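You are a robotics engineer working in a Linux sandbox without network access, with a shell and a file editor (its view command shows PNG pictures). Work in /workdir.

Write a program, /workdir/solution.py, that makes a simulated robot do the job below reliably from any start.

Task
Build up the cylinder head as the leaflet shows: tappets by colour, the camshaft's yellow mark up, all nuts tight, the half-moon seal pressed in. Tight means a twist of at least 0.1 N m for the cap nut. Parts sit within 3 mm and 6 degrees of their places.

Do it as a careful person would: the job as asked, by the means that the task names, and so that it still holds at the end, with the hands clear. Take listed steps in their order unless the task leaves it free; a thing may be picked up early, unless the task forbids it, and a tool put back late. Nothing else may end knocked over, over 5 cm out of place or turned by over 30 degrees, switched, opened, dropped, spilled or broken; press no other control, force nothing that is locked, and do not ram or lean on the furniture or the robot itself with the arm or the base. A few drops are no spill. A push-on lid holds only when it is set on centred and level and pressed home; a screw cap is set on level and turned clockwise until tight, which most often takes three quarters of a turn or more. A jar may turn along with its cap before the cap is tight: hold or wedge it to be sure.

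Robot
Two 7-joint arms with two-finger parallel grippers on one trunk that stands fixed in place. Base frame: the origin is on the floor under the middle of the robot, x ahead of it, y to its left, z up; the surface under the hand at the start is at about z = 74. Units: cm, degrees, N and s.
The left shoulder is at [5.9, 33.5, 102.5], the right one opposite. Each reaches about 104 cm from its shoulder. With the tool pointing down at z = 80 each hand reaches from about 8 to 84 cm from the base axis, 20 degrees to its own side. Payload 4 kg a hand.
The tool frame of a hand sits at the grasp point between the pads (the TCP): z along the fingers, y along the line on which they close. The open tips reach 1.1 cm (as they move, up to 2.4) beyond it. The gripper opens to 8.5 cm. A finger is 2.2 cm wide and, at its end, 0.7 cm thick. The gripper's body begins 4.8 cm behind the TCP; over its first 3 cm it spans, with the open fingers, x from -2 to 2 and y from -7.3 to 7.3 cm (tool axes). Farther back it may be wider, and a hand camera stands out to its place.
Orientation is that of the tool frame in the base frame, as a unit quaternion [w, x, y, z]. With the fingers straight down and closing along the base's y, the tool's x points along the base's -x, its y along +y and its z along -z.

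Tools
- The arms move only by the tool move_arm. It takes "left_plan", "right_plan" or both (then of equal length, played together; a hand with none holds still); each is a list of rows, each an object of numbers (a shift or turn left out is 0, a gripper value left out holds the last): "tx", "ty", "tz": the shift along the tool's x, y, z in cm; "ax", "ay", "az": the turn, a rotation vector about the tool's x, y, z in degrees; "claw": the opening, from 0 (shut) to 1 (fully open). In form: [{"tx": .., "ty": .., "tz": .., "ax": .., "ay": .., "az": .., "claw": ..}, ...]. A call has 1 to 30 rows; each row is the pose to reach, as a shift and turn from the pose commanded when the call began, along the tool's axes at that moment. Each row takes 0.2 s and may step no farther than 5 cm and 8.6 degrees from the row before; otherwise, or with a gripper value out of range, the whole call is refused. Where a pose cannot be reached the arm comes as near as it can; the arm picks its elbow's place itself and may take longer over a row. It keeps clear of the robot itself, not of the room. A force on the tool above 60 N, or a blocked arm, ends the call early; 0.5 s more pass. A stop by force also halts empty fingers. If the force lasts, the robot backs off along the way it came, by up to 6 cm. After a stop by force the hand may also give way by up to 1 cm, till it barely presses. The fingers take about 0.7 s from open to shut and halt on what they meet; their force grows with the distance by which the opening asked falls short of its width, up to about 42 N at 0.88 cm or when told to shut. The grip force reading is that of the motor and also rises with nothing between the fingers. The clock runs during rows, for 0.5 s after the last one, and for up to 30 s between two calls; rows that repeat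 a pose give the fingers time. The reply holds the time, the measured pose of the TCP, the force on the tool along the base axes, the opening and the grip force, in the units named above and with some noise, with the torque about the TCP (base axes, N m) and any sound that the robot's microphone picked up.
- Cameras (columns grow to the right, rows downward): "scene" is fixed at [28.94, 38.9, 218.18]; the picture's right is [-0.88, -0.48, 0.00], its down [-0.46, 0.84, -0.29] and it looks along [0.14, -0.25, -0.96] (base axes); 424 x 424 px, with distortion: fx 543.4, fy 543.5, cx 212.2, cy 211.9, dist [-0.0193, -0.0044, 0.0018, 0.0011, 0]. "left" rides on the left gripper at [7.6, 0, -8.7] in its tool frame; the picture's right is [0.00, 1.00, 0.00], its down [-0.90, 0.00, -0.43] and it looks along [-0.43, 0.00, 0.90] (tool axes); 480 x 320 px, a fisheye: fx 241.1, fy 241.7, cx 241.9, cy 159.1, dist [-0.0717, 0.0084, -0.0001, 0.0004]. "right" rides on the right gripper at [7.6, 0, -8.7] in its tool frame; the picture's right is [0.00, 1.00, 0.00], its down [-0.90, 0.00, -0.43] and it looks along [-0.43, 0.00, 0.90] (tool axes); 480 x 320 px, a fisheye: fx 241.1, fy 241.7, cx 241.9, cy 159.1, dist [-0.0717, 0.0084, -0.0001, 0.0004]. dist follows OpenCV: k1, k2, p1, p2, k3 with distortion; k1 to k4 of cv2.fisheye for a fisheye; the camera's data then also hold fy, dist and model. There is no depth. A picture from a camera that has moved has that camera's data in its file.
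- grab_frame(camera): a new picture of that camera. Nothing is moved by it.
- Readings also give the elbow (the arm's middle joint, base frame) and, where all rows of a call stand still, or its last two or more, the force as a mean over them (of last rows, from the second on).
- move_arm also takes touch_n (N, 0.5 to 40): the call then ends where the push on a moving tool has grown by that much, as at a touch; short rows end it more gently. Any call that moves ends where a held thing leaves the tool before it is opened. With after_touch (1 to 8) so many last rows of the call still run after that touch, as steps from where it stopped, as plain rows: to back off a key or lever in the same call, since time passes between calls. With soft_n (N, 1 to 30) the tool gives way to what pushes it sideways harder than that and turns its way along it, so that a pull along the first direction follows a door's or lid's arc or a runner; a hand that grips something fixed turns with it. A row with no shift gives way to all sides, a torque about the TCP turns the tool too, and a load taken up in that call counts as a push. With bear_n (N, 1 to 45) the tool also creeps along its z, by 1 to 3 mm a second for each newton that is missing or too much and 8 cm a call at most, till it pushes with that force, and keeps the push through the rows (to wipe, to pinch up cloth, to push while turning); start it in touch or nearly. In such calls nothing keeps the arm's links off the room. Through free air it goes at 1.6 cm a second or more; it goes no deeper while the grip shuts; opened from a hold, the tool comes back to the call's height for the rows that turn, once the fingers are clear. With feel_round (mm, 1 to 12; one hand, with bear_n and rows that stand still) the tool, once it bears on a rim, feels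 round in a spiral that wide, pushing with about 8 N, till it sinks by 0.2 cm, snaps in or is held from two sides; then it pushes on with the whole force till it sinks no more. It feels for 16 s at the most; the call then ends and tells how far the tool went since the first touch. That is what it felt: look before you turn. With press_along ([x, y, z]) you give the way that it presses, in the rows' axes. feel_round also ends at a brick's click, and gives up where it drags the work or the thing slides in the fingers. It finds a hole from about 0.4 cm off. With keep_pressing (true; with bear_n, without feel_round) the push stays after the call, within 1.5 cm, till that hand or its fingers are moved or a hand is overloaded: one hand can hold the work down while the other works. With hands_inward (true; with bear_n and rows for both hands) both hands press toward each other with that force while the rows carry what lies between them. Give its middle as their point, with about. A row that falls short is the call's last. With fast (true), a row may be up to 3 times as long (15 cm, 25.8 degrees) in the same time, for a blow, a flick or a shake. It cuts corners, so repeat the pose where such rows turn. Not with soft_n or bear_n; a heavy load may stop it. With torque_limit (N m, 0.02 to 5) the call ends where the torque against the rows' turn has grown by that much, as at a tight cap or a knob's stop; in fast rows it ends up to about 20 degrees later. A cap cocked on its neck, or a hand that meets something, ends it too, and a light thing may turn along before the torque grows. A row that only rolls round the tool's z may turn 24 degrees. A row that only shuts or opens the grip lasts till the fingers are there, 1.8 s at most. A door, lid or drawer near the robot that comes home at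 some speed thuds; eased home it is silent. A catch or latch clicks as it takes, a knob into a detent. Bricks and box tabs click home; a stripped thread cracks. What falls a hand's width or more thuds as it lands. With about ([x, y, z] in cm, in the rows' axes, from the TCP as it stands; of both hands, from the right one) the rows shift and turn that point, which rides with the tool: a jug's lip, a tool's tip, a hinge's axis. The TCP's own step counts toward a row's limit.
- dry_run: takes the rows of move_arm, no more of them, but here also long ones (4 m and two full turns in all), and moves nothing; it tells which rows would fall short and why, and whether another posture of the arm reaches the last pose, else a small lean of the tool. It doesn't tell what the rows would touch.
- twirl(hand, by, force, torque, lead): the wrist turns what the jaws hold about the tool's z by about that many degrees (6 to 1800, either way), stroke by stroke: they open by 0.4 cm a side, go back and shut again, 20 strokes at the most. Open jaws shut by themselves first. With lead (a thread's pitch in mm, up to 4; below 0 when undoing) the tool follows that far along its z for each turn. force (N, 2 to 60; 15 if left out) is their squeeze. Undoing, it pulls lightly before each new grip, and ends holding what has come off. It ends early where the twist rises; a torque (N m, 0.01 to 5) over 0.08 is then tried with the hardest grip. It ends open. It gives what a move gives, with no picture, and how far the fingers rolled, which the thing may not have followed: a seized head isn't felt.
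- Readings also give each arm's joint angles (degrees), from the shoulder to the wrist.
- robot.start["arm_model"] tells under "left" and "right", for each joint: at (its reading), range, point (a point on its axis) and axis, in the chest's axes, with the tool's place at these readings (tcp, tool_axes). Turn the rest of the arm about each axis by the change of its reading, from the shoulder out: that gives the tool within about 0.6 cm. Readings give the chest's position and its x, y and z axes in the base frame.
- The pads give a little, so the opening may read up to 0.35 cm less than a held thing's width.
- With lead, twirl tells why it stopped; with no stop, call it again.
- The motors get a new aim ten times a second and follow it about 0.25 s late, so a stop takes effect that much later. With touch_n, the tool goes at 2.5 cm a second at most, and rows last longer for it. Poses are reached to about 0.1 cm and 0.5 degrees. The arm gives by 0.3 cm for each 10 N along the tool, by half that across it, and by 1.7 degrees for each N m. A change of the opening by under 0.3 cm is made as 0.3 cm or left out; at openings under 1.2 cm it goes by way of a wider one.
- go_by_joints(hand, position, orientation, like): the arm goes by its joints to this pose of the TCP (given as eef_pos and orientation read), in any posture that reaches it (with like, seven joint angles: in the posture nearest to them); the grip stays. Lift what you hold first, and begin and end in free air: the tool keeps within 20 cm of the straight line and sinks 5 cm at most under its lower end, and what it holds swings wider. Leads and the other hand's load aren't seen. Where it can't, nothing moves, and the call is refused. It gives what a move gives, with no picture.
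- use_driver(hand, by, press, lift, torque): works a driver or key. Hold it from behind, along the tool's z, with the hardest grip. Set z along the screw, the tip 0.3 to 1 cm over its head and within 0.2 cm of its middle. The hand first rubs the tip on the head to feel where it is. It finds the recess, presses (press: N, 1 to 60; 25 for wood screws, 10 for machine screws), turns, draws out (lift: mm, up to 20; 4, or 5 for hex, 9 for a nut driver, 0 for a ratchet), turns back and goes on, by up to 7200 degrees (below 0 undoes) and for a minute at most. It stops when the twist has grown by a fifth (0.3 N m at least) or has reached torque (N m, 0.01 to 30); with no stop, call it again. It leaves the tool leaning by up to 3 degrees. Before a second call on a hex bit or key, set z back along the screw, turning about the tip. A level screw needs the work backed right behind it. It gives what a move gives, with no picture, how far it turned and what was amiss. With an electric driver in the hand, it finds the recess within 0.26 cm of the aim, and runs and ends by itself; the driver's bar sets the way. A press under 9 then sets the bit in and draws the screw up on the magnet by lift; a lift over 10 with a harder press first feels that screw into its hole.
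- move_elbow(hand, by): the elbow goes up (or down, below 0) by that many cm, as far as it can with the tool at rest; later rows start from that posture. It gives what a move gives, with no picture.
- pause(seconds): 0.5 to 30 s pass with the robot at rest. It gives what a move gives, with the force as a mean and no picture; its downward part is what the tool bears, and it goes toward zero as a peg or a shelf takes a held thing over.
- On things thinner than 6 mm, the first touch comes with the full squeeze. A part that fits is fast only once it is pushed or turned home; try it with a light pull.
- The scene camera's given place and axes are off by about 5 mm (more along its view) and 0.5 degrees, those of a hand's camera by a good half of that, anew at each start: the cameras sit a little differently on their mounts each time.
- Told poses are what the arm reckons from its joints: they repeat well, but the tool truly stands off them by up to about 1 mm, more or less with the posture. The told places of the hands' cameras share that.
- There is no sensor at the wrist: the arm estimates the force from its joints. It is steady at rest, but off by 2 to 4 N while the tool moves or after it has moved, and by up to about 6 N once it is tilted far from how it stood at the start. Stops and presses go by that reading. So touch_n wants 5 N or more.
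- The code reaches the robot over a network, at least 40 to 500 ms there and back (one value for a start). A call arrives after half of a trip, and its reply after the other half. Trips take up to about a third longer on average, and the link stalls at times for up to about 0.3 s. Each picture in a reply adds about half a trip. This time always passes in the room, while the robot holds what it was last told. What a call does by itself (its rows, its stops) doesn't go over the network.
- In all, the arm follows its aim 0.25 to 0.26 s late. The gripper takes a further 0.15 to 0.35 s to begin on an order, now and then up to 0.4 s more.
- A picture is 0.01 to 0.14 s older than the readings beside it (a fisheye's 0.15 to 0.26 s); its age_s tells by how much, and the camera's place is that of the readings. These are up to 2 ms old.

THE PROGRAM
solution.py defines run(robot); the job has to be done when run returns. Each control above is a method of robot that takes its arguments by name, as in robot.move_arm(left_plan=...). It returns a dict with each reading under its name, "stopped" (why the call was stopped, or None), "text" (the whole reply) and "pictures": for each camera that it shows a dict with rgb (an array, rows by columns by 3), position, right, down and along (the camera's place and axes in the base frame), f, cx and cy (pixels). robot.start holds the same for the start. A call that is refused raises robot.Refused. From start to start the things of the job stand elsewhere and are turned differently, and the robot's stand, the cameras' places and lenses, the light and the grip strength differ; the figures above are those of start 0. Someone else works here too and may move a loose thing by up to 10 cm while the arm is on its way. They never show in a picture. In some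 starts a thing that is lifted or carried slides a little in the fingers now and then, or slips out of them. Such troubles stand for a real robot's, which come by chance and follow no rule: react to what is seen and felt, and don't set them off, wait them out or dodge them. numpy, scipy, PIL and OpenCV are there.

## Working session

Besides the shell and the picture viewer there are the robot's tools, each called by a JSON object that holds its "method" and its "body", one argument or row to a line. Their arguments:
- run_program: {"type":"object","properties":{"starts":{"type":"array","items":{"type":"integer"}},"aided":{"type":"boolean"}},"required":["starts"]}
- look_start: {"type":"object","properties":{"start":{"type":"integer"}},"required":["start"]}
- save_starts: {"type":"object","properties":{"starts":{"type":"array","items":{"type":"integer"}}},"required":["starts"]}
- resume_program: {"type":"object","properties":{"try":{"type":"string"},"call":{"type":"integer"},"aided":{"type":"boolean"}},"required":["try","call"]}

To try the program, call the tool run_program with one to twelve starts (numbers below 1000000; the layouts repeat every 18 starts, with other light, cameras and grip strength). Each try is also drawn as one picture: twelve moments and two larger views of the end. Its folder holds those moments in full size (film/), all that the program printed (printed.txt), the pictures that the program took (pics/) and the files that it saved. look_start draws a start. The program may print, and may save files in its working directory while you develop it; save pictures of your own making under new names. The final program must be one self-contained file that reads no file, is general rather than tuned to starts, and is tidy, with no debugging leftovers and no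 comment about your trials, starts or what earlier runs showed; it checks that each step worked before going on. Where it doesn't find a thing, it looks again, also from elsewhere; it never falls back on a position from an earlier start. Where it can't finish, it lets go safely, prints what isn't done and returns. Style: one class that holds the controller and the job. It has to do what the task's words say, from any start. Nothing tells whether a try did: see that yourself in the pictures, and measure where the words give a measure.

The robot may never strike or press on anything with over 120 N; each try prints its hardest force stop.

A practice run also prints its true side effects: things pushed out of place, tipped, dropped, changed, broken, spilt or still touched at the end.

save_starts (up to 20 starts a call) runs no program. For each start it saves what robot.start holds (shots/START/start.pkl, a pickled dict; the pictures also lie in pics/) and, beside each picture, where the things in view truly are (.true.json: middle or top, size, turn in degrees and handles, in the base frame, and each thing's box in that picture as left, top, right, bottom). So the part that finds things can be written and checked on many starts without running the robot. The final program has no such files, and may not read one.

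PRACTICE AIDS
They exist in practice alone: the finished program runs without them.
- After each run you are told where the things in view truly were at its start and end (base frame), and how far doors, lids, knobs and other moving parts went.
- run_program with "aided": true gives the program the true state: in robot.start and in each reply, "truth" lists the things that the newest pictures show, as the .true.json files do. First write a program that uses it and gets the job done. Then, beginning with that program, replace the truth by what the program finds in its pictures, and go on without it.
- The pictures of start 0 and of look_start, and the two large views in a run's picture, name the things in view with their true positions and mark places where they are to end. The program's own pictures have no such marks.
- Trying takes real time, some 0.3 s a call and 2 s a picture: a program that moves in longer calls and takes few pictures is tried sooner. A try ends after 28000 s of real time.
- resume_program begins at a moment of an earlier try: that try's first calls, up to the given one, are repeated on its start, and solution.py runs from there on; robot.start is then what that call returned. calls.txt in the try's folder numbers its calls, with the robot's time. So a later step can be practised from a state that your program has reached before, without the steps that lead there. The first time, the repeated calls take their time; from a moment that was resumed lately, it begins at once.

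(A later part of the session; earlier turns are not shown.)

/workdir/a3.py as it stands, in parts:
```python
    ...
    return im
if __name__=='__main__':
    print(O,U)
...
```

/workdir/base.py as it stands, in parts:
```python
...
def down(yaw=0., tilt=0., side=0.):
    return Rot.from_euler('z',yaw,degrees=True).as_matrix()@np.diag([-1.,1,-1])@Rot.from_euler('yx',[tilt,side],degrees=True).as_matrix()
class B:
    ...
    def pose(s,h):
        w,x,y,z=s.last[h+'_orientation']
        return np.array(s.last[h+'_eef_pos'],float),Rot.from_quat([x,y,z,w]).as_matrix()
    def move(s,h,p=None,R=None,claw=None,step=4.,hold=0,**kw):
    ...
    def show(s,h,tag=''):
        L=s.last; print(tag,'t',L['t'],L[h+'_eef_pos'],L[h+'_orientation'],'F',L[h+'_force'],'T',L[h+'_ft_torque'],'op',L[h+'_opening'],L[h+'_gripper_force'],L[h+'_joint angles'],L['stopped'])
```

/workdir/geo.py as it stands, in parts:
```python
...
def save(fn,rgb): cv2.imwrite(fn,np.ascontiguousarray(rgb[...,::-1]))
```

{"method": "run_program", "body": {
  "starts": [0]
}}

```text
start 0: the program ran to its end; ended at 131 s after 79 calls; force stops 0; side effects: ch nut1 is still touched; picture: runs/006_start0/film.png
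truly, at the start (base frame, cm): inlet tappet middle [77.0, 24.2, 75.3], turned -68.0 degrees; exhaust tappet middle [62.0, 33.3, 76.1], turned -105.0 degrees; inlet tappet middle [58.8, 14.3, 75.3], turned 28.0 degrees; exhaust tappet middle [68.2, 31.7, 76.1], turned -105.0 degrees; inlet tappet middle [70.3, 7.4, 75.3], turned -164.0 degrees; exhaust tappet middle [60.6, 28.0, 76.1], turned -105.0 degrees; camshaft middle [40.5, 2.0, 77.4], turned -105.0 degrees; bearing cap middle [58.6, -27.1, 75.0], turned -97.0 degrees; bearing cap middle [33.3, -43.0, 75.0], turned -132.0 degrees; bearing cap middle [68.8, -3.5, 75.0], turned -122.0 degrees; cap nut middle [48.8, -26.3, 74.7], turned 10.0 degrees; cap nut middle [45.1, -22.5, 74.7], turned -130.0 degrees; cap nut middle [38.0, -20.4, 74.7], turned -19.0 degrees; cap nut middle [32.1, -25.4, 74.7], turned -49.0 degrees; cap nut middle [44.8, -36.0, 74.7], turned 22.0 degrees; cap nut middle [36.2, -37.4, 74.7], turned 58.0 degrees
truly, at the end (base frame, cm): inlet tappet middle [77.0, 24.2, 75.3], turned -68.0 degrees; exhaust tappet middle [62.0, 33.3, 76.1], turned -105.0 degrees; inlet tappet middle [58.8, 14.3, 75.3], turned 28.0 degrees; exhaust tappet middle [68.2, 31.7, 76.1], turned -105.0 degrees; inlet tappet middle [70.3, 7.4, 75.3], turned -164.0 degrees; exhaust tappet middle [60.6, 28.0, 76.1], turned -105.0 degrees; camshaft middle [56.0, -2.0, 84.2], turned -105.0 degrees; bearing cap middle [53.2, -12.7, 85.2], turned -106.0 degrees; bearing cap middle [55.4, -4.2, 85.2], turned -105.0 degrees; bearing cap middle [68.8, -3.5, 75.0], turned -122.0 degrees; cap nut middle [50.8, -12.1, 87.7], turned 10.0 degrees; cap nut middle [45.1, -22.5, 74.7], turned -130.0 degrees; cap nut middle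 [38.0, -20.4, 74.7], turned -19.0 degrees; cap nut middle [32.1, -25.4, 74.7], turned -49.0 degrees; cap nut middle [44.8, -36.0, 74.7], turned 22.0 degrees; cap nut middle [36.2, -37.4, 74.7], turned 58.0 degrees
se now lies on the row's line, as far along as the tool got
seal pre t 90.6 [53.27, -52.38, 82.64] [0.0, 0.129, 0.992, -0.002] F [1.2, 2.7, 0.6] T [-0.41, 0.3, 0.01] op 3.48 0.0 [-51.2, 53.2, -53.0, 89.3, 46.8, 61.8, 151.1] None
shut t 94.3 [53.28, -52.33, 77.63] [0.0, 0.13, 0.992, -0.002] F [1.2, 3.1, 1.6] T [-0.34, 0.19, 0.14] op 1.52 42.3 [-49.6, 57.2, -49.5, 91.3, 50.5, 56.2, 148.4] None
seal held t 96.9 [53.34, -52.34, 96.98] [0.0, 0.13, 0.992, -0.002] F [0.2, 1.5, 1.4] T [-0.37, 0.11, 0.09] op 1.52 42.2 [-52.9, 43.7, -60.1, 77.7, 37.7, 79.5, 158.5] None
seal over t 102.7 [51.56, -19.38, 88.47] [0.001, 0.129, 0.992, 0.003] F [0.3, 1.7, 0.7] T [-0.29, 0.06, 0.06] op 1.52 41.7 [-15.3, 43.8, -54.1, 93.5, 38.8, 63.0, 115.6] None
seal in t 106.1 [51.45, -19.38, 87.1] [0.0, 0.129, 0.992, 0.003] F [0.6, 1.2, 0.9] T [-0.16, 0.07, 0.09] op 1.6 41.6 [-14.9, 44.8, -53.2, 94.6, 39.8, 61.2, 114.8] stopped in row 10 (right hand): the force on the tool changed by as much as was asked; the commanded pose now lies on the row's line, as far along as the tool got
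seal rel t 109.1 [51.43, -19.17, 90.09] [0.002, 0.13, 0.992, 0.003] F [-0.5, 0.6, 0.0] T [-0.18, -0.05, -0.04] op 2.8 0.0 [-15.6, 42.5, -55.0, 92.5, 37.5, 64.7, 116.4] None
nut pre t 114.3 [48.79, -26.34, 82.11] [0.0, 0.422, 0.907, 0.0] F [1.5, 2.1, 2.6] T [-0.34, 0.19, -0.06] op 3.08 0.0 [-18.1, 41.4, -41.1, 105.8, 36.6, 46.8, 88.1] None
shut t 119.2 [48.79, -26.32, 77.19] [0.0, 0.422, 0.907, 0.0] F [-0.4, 1.2, 0.0] T [-0.24, -0.04, -0.02] op 1.48 41.9 [-15.6, 46.4, -37.2, 107.8, 42.4, 40.5, 83.3] None
nut held t 121.8 [48.87, -26.23, 96.93] [0.0, 0.422, 0.907, 0.0] F [0.7, 2.5, 0.7] T [-0.37, 0.19, 0.04] op 1.48 42.9 [-24.8, 30.0, -51.4, 93.8, 24.8, 68.4, 97.9] None
nut over t 126.9 [50.86, -12.06, 91.56] [0.0, 0.422, 0.907, -0.001] F [1.3, 1.9, 1.4] T [-0.26, 0.25, 0.1] op 1.48 42.0 [-1.8, 40.3, -46.3, 86.7, 30.7, 66.4, 79.9] None
nut in t 130.6 [50.78, -12.09, 90.19] [-0.001, 0.422, 0.907, -0.002] F [-1.1, 1.0, 1.1] T [-0.19, 0.04, 0.02] op 1.48 41.8 [-1.6, 41.2, -45.6, 88.0, 31.5, 64.5, 79.2] stopped in row 12 (right hand): the force on the tool changed by as much as was asked; the commanded pose now lies on the row's line, as far along as the tool got
    ["right joints allow a turn about the tool's z of: [330.0, -120.0]", "stopped in row 12 (right hand): the force on the tool changed by as much as was asked; the commanded pose now lies on the row's line, as far along as the tool got"]
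118.01700901985168
```

```bash
cd /workdir; cut -c1-130 runs/006_start0/printed.txt | head -19; cat > crops.py <<'E'
from geo import *
import sys
def crops(run,idx,cols=4,box=(100,300,140,340),s=2):
    P=pickle.load(open(f'runs/{run}/views.pkl','rb'))
    idx=idx or range(len(P))
    ims=[]
    for i in idx:
        im=cv2.resize(P[i][1]['rgb'][box[0]:box[1],box[2]:box[3]],None,fx=s,fy=s,interpolation=cv2.INTER_CUBIC)
        cv2.putText(im,f'{i} {P[i][0]}',(2,14),0,.5,(0,255,0)); ims.append(im)
    while len(ims)%cols: ims.append(ims[0]*0)
    save('v/a.png',np.vstack([np.hstack(ims[i:i+cols]) for i in range(0,len(ims),cols)]))
if __name__=='__main__': crops(sys.argv[1],[int(a) for a in sys.argv[2:]])
E
python3 -c "
from crops import *
crops('006_start0',[0,1,3,4,5,6,7,8,9,10,11,12,13,14,15,16,17,18,19,20,21],cols=5,box=(100,270,152,332),s=2)"
```

```text
cam pre t 5.8 [41.08, 4.12, 83.97] [0.0, -0.609, 0.793, 0.0] F [-0.8, 1.9, 0.3] T [-0.39, -0.24, 0.05] op 4.04 0.1 [26.1, 35.8, -1
shut t 9.6 [41.08, 4.13, 78.91] [0.0, -0.61, 0.792, -0.001] F [1.6, 0.9, 0.8] T [-0.19, -0.02, -0.06] op 2.2 41.8 [27.6, 40.9, -17
cam held t 11.4 [41.04, 4.15, 97.01] [0.001, -0.61, 0.792, 0.0] F [-0.2, 0.5, -7.2] T [0.0, -0.08, -0.16] op 2.2 42.1 [23.1, 25.8,
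cam over t 16.4 [56.54, 0.0, 88.64] [0.001, -0.609, 0.793, -0.001] F [-1.5, 0.5, -6.2] T [0.09, -0.42, -0.03] op 2.16 41.8 [23.9, 
cam in t 21.7 [56.55, -0.02, 85.71] [0.0, -0.609, 0.793, -0.001] F [-0.8, 0.1, -5.0] T [0.27, -0.26, 0.03] op 2.16 41.7 [23.9, 51.
cam after t 25.1 [56.63, 0.02, 97.04] [-0.001, -0.609, 0.793, -0.002] F [-0.2, 0.4, -2.1] T [-0.15, -0.08, -0.04] op 3.24 0.0 [24.
cap1 pre t 35.7 [58.55, -27.0, 80.85] [0.001, 0.748, 0.664, 0.0] F [1.6, 0.9, 0.6] T [-0.23, 0.29, 0.12] op 8.52 0.0 [-5.3, 46.3, 
shut t 40.0 [58.64, -27.1, 75.98] [0.001, 0.748, 0.664, 0.0] F [1.1, 0.2, 0.9] T [0.0, 0.24, 0.15] op 7.4 40.9 [-4.5, 50.8, -18.6,
cap1 held t 42.2 [58.56, -27.19, 97.09] [0.001, 0.748, 0.664, -0.001] F [0.6, 3.0, 0.6] T [-0.45, 0.25, -0.07] op 7.4 41.9 [-7.1, 
cap1 over t 46.9 [53.17, -12.76, 90.16] [-0.002, 0.794, 0.608, 0.003] F [0.6, 2.0, -0.4] T [-0.45, 0.1, 0.07] op 7.4 41.8 [9.9, 37
cap1 in t 53.0 [53.22, -12.73, 86.22] [-0.002, 0.794, 0.608, 0.003] F [1.1, 2.4, 1.1] T [-0.4, 0.1, 0.23] op 7.4 41.6 [10.5, 39.9,
cap2 pre t 62.4 [33.34, -42.87, 82.6] [-0.001, 0.359, 0.933, 0.0] F [1.0, 1.2, 2.2] T [-0.18, 0.06, 0.07] op 3.48 0.1 [-55.4, 29.4
shut t 66.1 [33.25, -43.09, 77.68] [0.0, 0.359, 0.933, 0.0] F [1.2, 2.0, -0.4] T [-0.26, 0.16, 0.18] op 1.8 41.3 [-45.8, 35.1, -34
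cap2 held t 68.0 [33.34, -43.02, 96.98] [0.0, 0.359, 0.933, 0.0] F [-0.1, 0.9, 0.0] T [-0.19, 0.07, -0.05] op 1.8 42.0 [-81.8, 12.
cap2 over t 74.3 [55.44, -4.28, 91.92] [0.0, 0.129, 0.992, -0.002] F [1.8, 1.4, 1.0] T [-0.29, 0.3, 0.14] op 1.8 41.0 [7.0, 51.4, 
cap2 in t 80.5 [55.47, -4.17, 87.92] [0.0, 0.129, 0.992, -0.002] F [1.1, 2.2, 0.9] T [-0.29, 0.25, 0.1] op 1.8 42.0 [7.1, 53.7, -5
seal pre t 90.6 [53.27, -52.38, 82.64] [0.0, 0.129, 0.992, -0.002] F [1.2, 2.7, 0.6] T [-0.41, 0.3, 0.01] op 3.48 0.0 [-51.2, 53.2
shut t 94.3 [53.28, -52.33, 77.63] [0.0, 0.13, 0.992, -0.002] F [1.2, 3.1, 1.6] T [-0.34, 0.19, 0.14] op 1.52 42.3 [-49.6, 57.2, -
seal held t 96.9 [53.34, -52.34, 96.98] [0.0, 0.13, 0.992, -0.002] F [0.2, 1.5, 1.4] T [-0.37, 0.11, 0.09] op 1.52 42.2 [-52.9, 43
```

View /workdir/v/a.png

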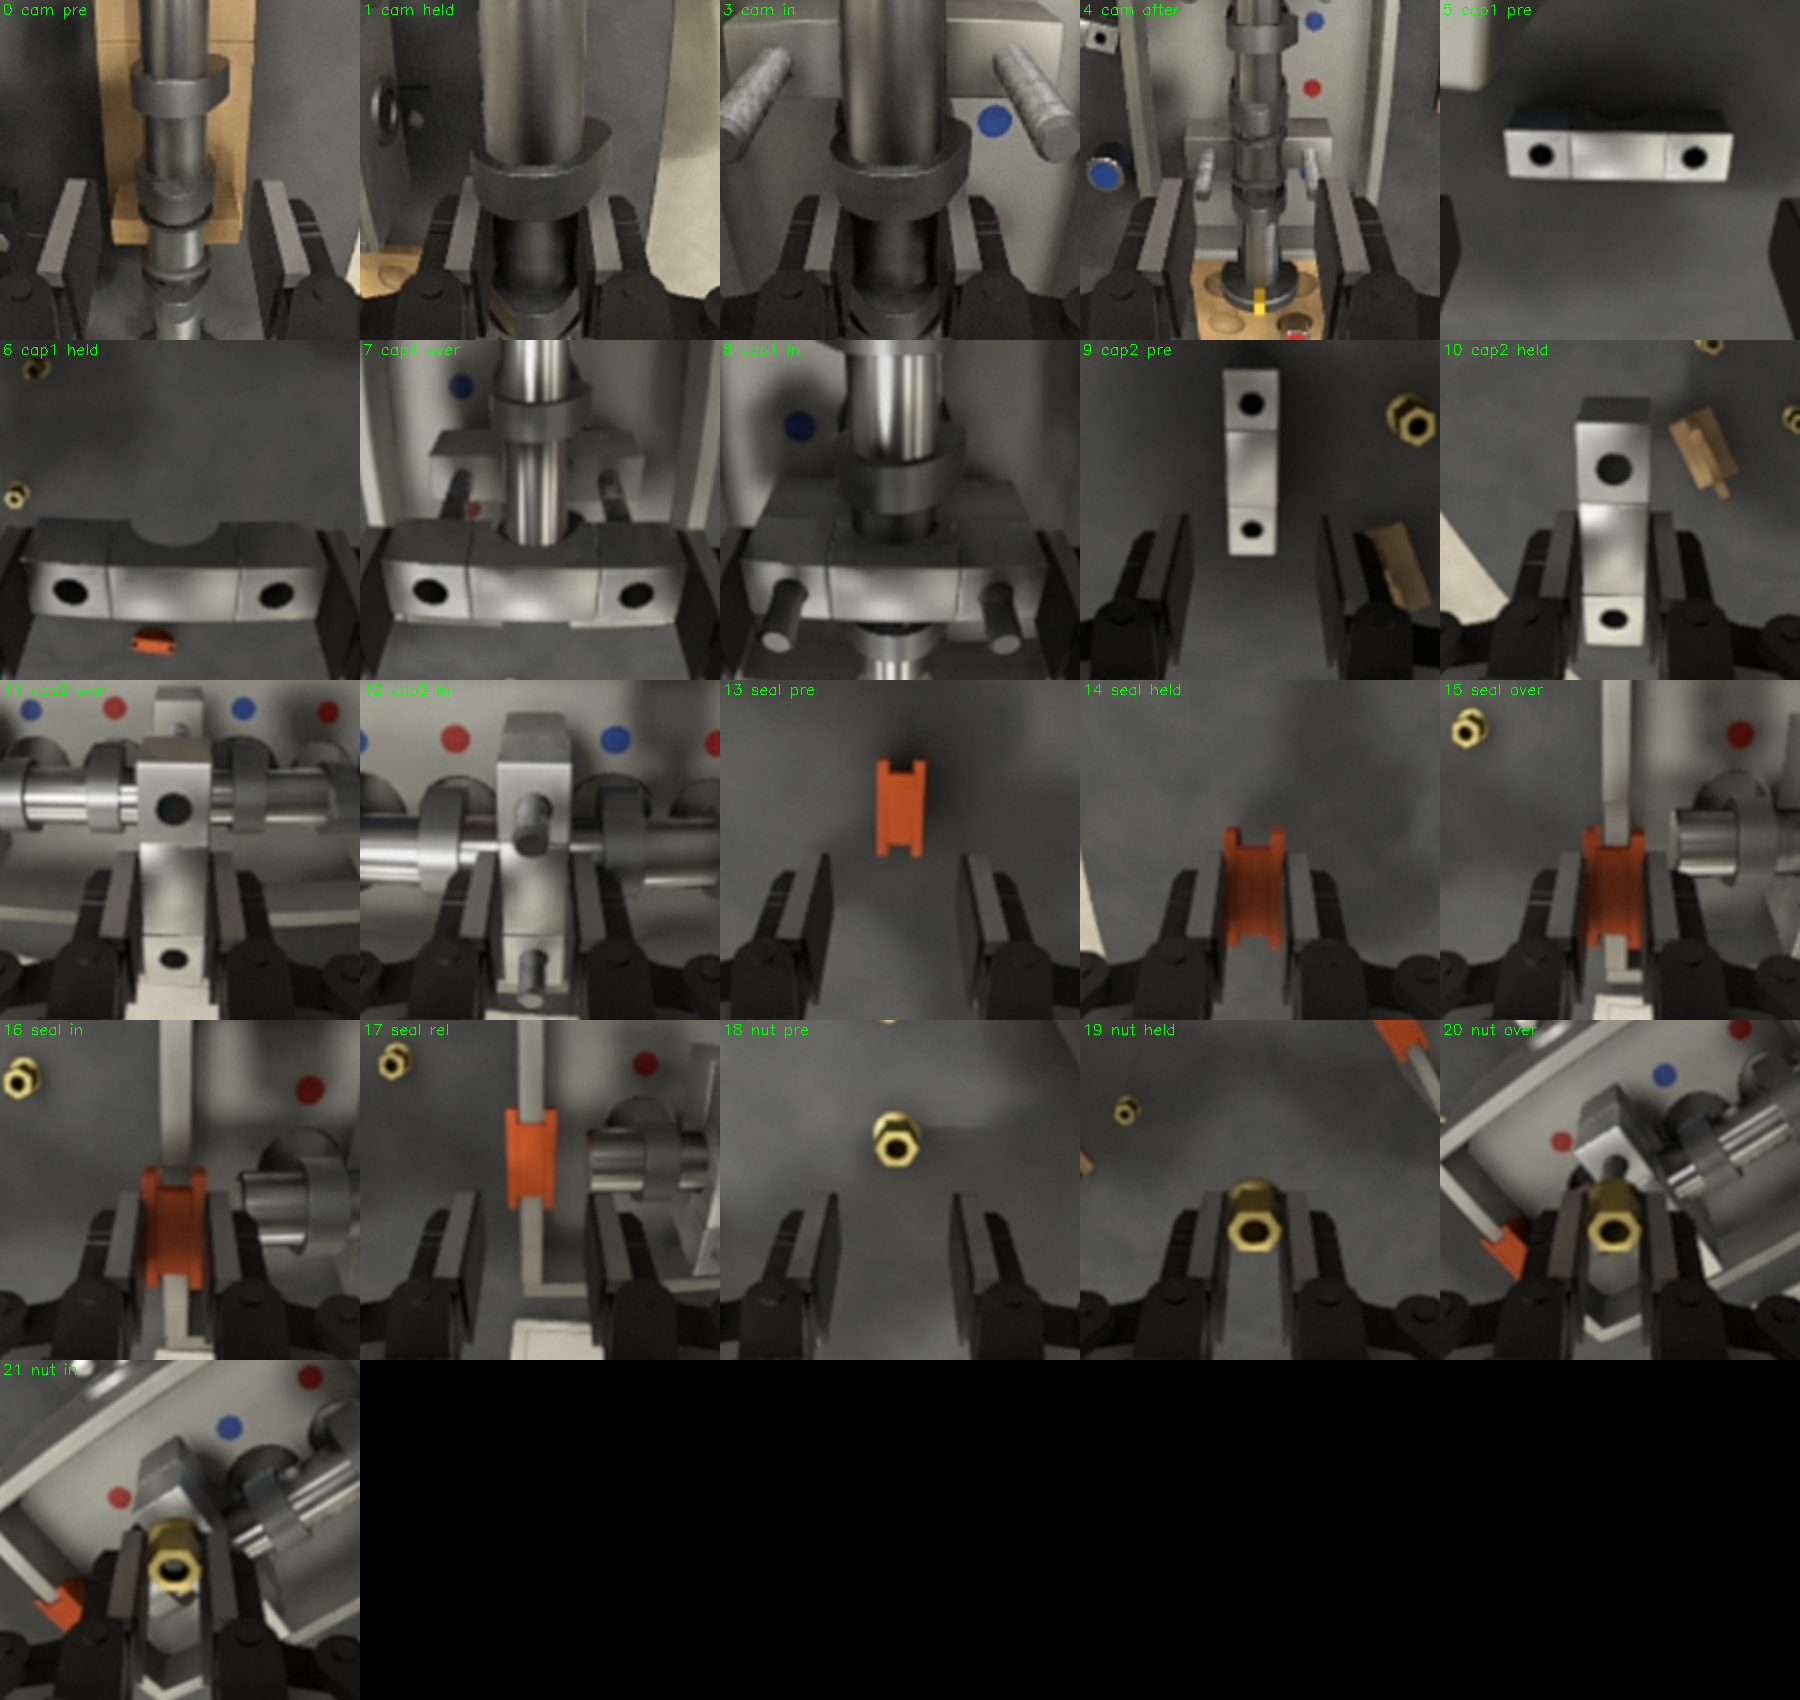

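```bash
cd /workdir
cat > e4.py <<'E'
O=np.array([55.461,-4.231,0]);U=np.array([.2573,.9663,0]);V=np.array([.9663,-.2573,0]);HY=-14.91
def W(u,v,z): return O+u*U+v*V+[0,0,z]
def ext(w): return np.sqrt(5.71**2-(w/2-.55)**2)-3.26
def run(robot):
    b=B(robot); P=[]; T0=time.time(); h='right'
    def snap(h,tag):
        r=robot.grab_frame(camera=h); b.show(h,tag); P.append((tag,dict(r['pictures'][h]),b.pose(h)))
    def tail(): print('   ',[l for l in b.last['text'].split('\n') if not l.startswith(('left_','right_','chest','t:'))], [k for k in b.last if not k.startswith(('left_','right_'))],time.time()-T0)
    for i in range(5):
        b.last=robot.twirl(hand=h,by=720,force=25,torque=.2,lead=1.25); snap(h,'tw'); tail()
        if 'tight' in b.last['text'] or 'rose' in b.last['text']: break
    b.move(h,b.pose(h)[0]+[0,0,5]); snap(h,'up')
    b.move(h,W(-15.6,0,93),down(HY),claw=0); b.move(h,W(-15.6,0,88.5)); snap(h,'press0')
    for f in (8,15,25,35,40):
        b.move(h,W(-15.6,0,85),step=.15,touch_n=f); b.show(h,'press%d'%f); tail()
        b.move(h,W(-15.6,0,88.5)); 
    b.move(h,W(-15.6,0,90),claw=1); snap(h,'pressed')
    pickle.dump(P,open('views.pkl','wb')); print(time.time()-T0)
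E
cat base.py e4.py > solution.py
```

```text
(no output)
```

{"method": "resume_program", "body": {
  "try": "006_start0",
  "call": 78
}}

```text
start 0: the program ran to its end; ended at 356 s after 25 calls; force stops 0; side effects: none; picture: runs/007_start0/film.png
truly, at the start (base frame, cm): inlet tappet middle [77.0, 24.2, 75.3], turned -68.0 degrees; exhaust tappet middle [62.0, 33.3, 76.1], turned -105.0 degrees; inlet tappet middle [58.8, 14.3, 75.3], turned 28.0 degrees; exhaust tappet middle [68.2, 31.7, 76.1], turned -105.0 degrees; inlet tappet middle [70.3, 7.4, 75.3], turned -164.0 degrees; exhaust tappet middle [60.6, 28.0, 76.1], turned -105.0 degrees; camshaft middle [40.5, 2.0, 77.4], turned -105.0 degrees; bearing cap middle [58.6, -27.1, 75.0], turned -97.0 degrees; bearing cap middle [33.3, -43.0, 75.0], turned -132.0 degrees; bearing cap middle [68.8, -3.5, 75.0], turned -122.0 degrees; cap nut middle [48.8, -26.3, 74.7], turned 10.0 degrees; cap nut middle [45.1, -22.5, 74.7], turned -130.0 degrees; cap nut middle [38.0, -20.4, 74.7], turned -19.0 degrees; cap nut middle [32.1, -25.4, 74.7], turned -49.0 degrees; cap nut middle [44.8, -36.0, 74.7], turned 22.0 degrees; cap nut middle [36.2, -37.4, 74.7], turned 58.0 degrees
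truly, at the end (base frame, cm): inlet tappet middle [77.0, 24.2, 75.3], turned -68.0 degrees; exhaust tappet middle [62.0, 33.3, 76.1], turned -105.0 degrees; inlet tappet middle [58.8, 14.3, 75.3], turned 28.0 degrees; exhaust tappet middle [68.2, 31.7, 76.1], turned -105.0 degrees; inlet tappet middle [70.3, 7.4, 75.3], turned -164.0 degrees; exhaust tappet middle [60.6, 28.0, 76.1], turned -105.0 degrees; camshaft middle [56.0, -2.0, 84.2], turned -105.0 degrees; bearing cap middle [53.2, -12.7, 85.2], turned -106.0 degrees; bearing cap middle [55.4, -4.2, 85.2], turned -105.0 degrees; bearing cap middle [68.8, -3.5, 75.0], turned -122.0 degrees; cap nut middle [50.8, -12.1, 86.9], turned 5.0 degrees; cap nut middle [45.1, -22.5, 74.7], turned -130.0 degrees; cap nut middle [38.0, -20.4, 74.7], turned -19.0 degrees; cap nut middle [32.1, -25.4, 74.7], turned -49.0 degrees; cap nut middle [44.8, -36.0, 74.7], turned 22.0 degrees; cap nut middle [36.2, -37.4, 74.7], turned 58.0 degrees
n row 16 (right hand)', 'pictures'] 166.23444390296936
press15 t 335.4 [51.44, -19.31, 86.7] [0.0, 0.128, 0.992, 0.0] F [-0.3, 1.9, 3.0] T [-0.35, 0.1, 0.09] op 0.0 32.3 [55.0, 48.5, 67.1, 97.6, -48.2, 67.9, -169.4] stopped in row 19 (right hand): the force on the tool changed by as much as was asked; the commanded pose now lies on the row's line, as far along as the tool got
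    ["right joints allow a turn about the tool's z of: [20.0, -360.0]", "stopped in row 19 (right hand): the force on the tool changed by as much as was asked; the commanded pose now lies on the row's line, as far along as the tool got"] ['stopped', 'text', 't', "right joints allow a turn about the tool's z of", 'chest position', 'chest axes', 'stopped in row 19 (right hand)', 'pictures'] 170.63359141349792
press25 t 341.6 [51.4, -19.32, 86.58] [0.0, 0.128, 0.992, 0.0] F [0.1, 2.5, 3.1] T [-0.23, 0.09, 0.08] op 0.0 32.0 [54.9, 48.4, 66.8, 97.7, -48.1, 67.6, -169.5] stopped in row 22 (right hand): the force on the tool changed by as much as was asked; the commanded pose now lies on the row's line, as far along as the tool got
    ["right joints allow a turn about the tool's z of: [20.0, -360.0]", 'heard: snap', "stopped in row 22 (right hand): the force on the tool changed by as much as was asked; the commanded pose now lies on the row's line, as far along as the tool got"] ['stopped', 'text', 't', "right joints allow a turn about the tool's z of", 'chest position', 'chest axes', 'heard', 'stopped in row 22 (right hand)', 'pictures'] 175.96049165725708
press35 t 348.3 [51.37, -19.28, 86.6] [0.001, 0.128, 0.992, 0.003] F [-6.7, 1.1, 33.4] T [-0.43, 0.41, 0.08] op 0.0 31.8 [54.7, 48.2, 66.4, 97.9, -48.2, 67.2, -169.3] None
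    ["right joints allow a turn about the tool's z of: [20.0, -360.0]"] ['stopped', 'text', 't', "right joints allow a turn about the tool's z of", 'chest position', 'chest axes', 'pictures'] 181.52765321731567
press40 t 352.7 [51.46, -19.25, 86.59] [0.001, 0.128, 0.992, 0.004] F [-6.4, 2.6, 31.3] T [-0.27, 0.24, 0.09] op 0.0 32.1 [54.5, 48.1, 66.1, 97.8, -48.2, 67.1, -169.4] None
    ["right joints allow a turn about the tool's z of: [20.0, -360.0]"] ['stopped', 'text', 't', "right joints allow a turn about the tool's z of", 'chest position', 'chest axes', 'pictures'] 185.8200716972351
pressed t 355.3 [51.44, -19.28, 90.05] [0.0, 0.127, 0.992, 0.0] F [2.0, 0.2, 0.0] T [-0.04, 0.36, 0.07] op 8.52 0.1 [55.8, 45.5, 68.5, 95.1, -44.4, 71.1, -172.2] None
188.5735845565796
```

```bash
cd /workdir; sed "s/\['stopped', 'text'.*'pictures'\]//" runs/007_start0/printed.txt | cut -c1-420 | head -12; python3 -c "
from crops import *
crops('007_start0',None,cols=5,box=(100,270,152,332),s=2)"
```

```text
tw t 180.6 [50.73, -12.02, 89.97] [0.002, 0.907, -0.422, -0.005] F [0.6, 1.9, 2.2] T [-0.3, 0.03, -0.03] op 2.28 0.2 [35.0, 33.5, 16.1, 89.5, -10.7, 59.0, -65.7] None
    ['fingers rolled: 720.0', 'strokes: 5']  37.580888986587524
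tw t 241.2 [50.81, -12.09, 89.79] [0.009, 0.904, -0.427, -0.008] F [0.3, 0.4, 1.4] T [-0.13, 0.08, 0.07] op 2.28 0.1 [35.1, 34.3, 16.4, 88.5, -10.5, 60.1, -66.6] None
    ['fingers rolled: 720.0', 'strokes: 6']  86.61304926872253
tw t 301.6 [50.83, -12.08, 89.62] [0.01, 0.904, -0.428, -0.01] F [0.2, 0.8, 1.0] T [-0.18, -0.04, 0.03] op 2.32 0.0 [35.4, 34.7, 17.1, 88.3, -11.1, 60.3, -66.0] None
    ['fingers rolled: 720.0', 'strokes: 6']  141.28521466255188
tw t 315.7 [50.81, -12.06, 89.63] [0.006, 0.975, -0.221, -0.012] F [-0.3, 1.5, 2.2] T [-0.22, -0.07, 0.07] op 2.0 0.1 [31.0, 34.2, 10.1, 88.2, -6.8, 59.7, -44.7] the twist at the wrist rose to the torque asked for
    ['fingers rolled: 32.0', 'strokes: 2', 'stopped: the twist at the wrist rose to the torque asked for']  155.91391015052795
up t 318.2 [50.87, -11.97, 94.56] [0.006, 0.975, -0.221, -0.012] F [0.6, 2.1, 1.4] T [-0.28, 0.12, 0.1] op 2.0 0.1 [31.3, 31.1, 10.4, 83.6, -6.0, 67.4, -45.4] None
press0 t 325.1 [51.4, -19.36, 88.36] [0.0, 0.128, 0.992, 0.0] F [-0.5, 2.3, 2.2] T [-0.35, -0.12, 0.15] op 0.0 32.3 [55.7, 47.4, 68.7, 96.5, -46.9, 70.0, -170.2] None
press8 t 329.8 [51.5, -19.33, 86.71] [0.0, 0.128, 0.992, 0.0] F [1.0, 1.2, 2.1] T [-0.23, 0.12, 0.04] op 0.0 32.4 [55.0, 48.7, 67.3, 97.5, -48.4, 68.1, -169.2] stopped in row 16 (right hand): the force on the tool changed by as much as was asked; the commanded pose now lies on the row's line, as far along as the tool got
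    ["right joints allow a turn about the tool's z of: [20.0, -360.0]", "stopped in row 16 (right hand): the force on the tool changed by as much as was asked; the commanded pose now lies on the row's line, as far along as the tool got"]  166.23444390296936
```

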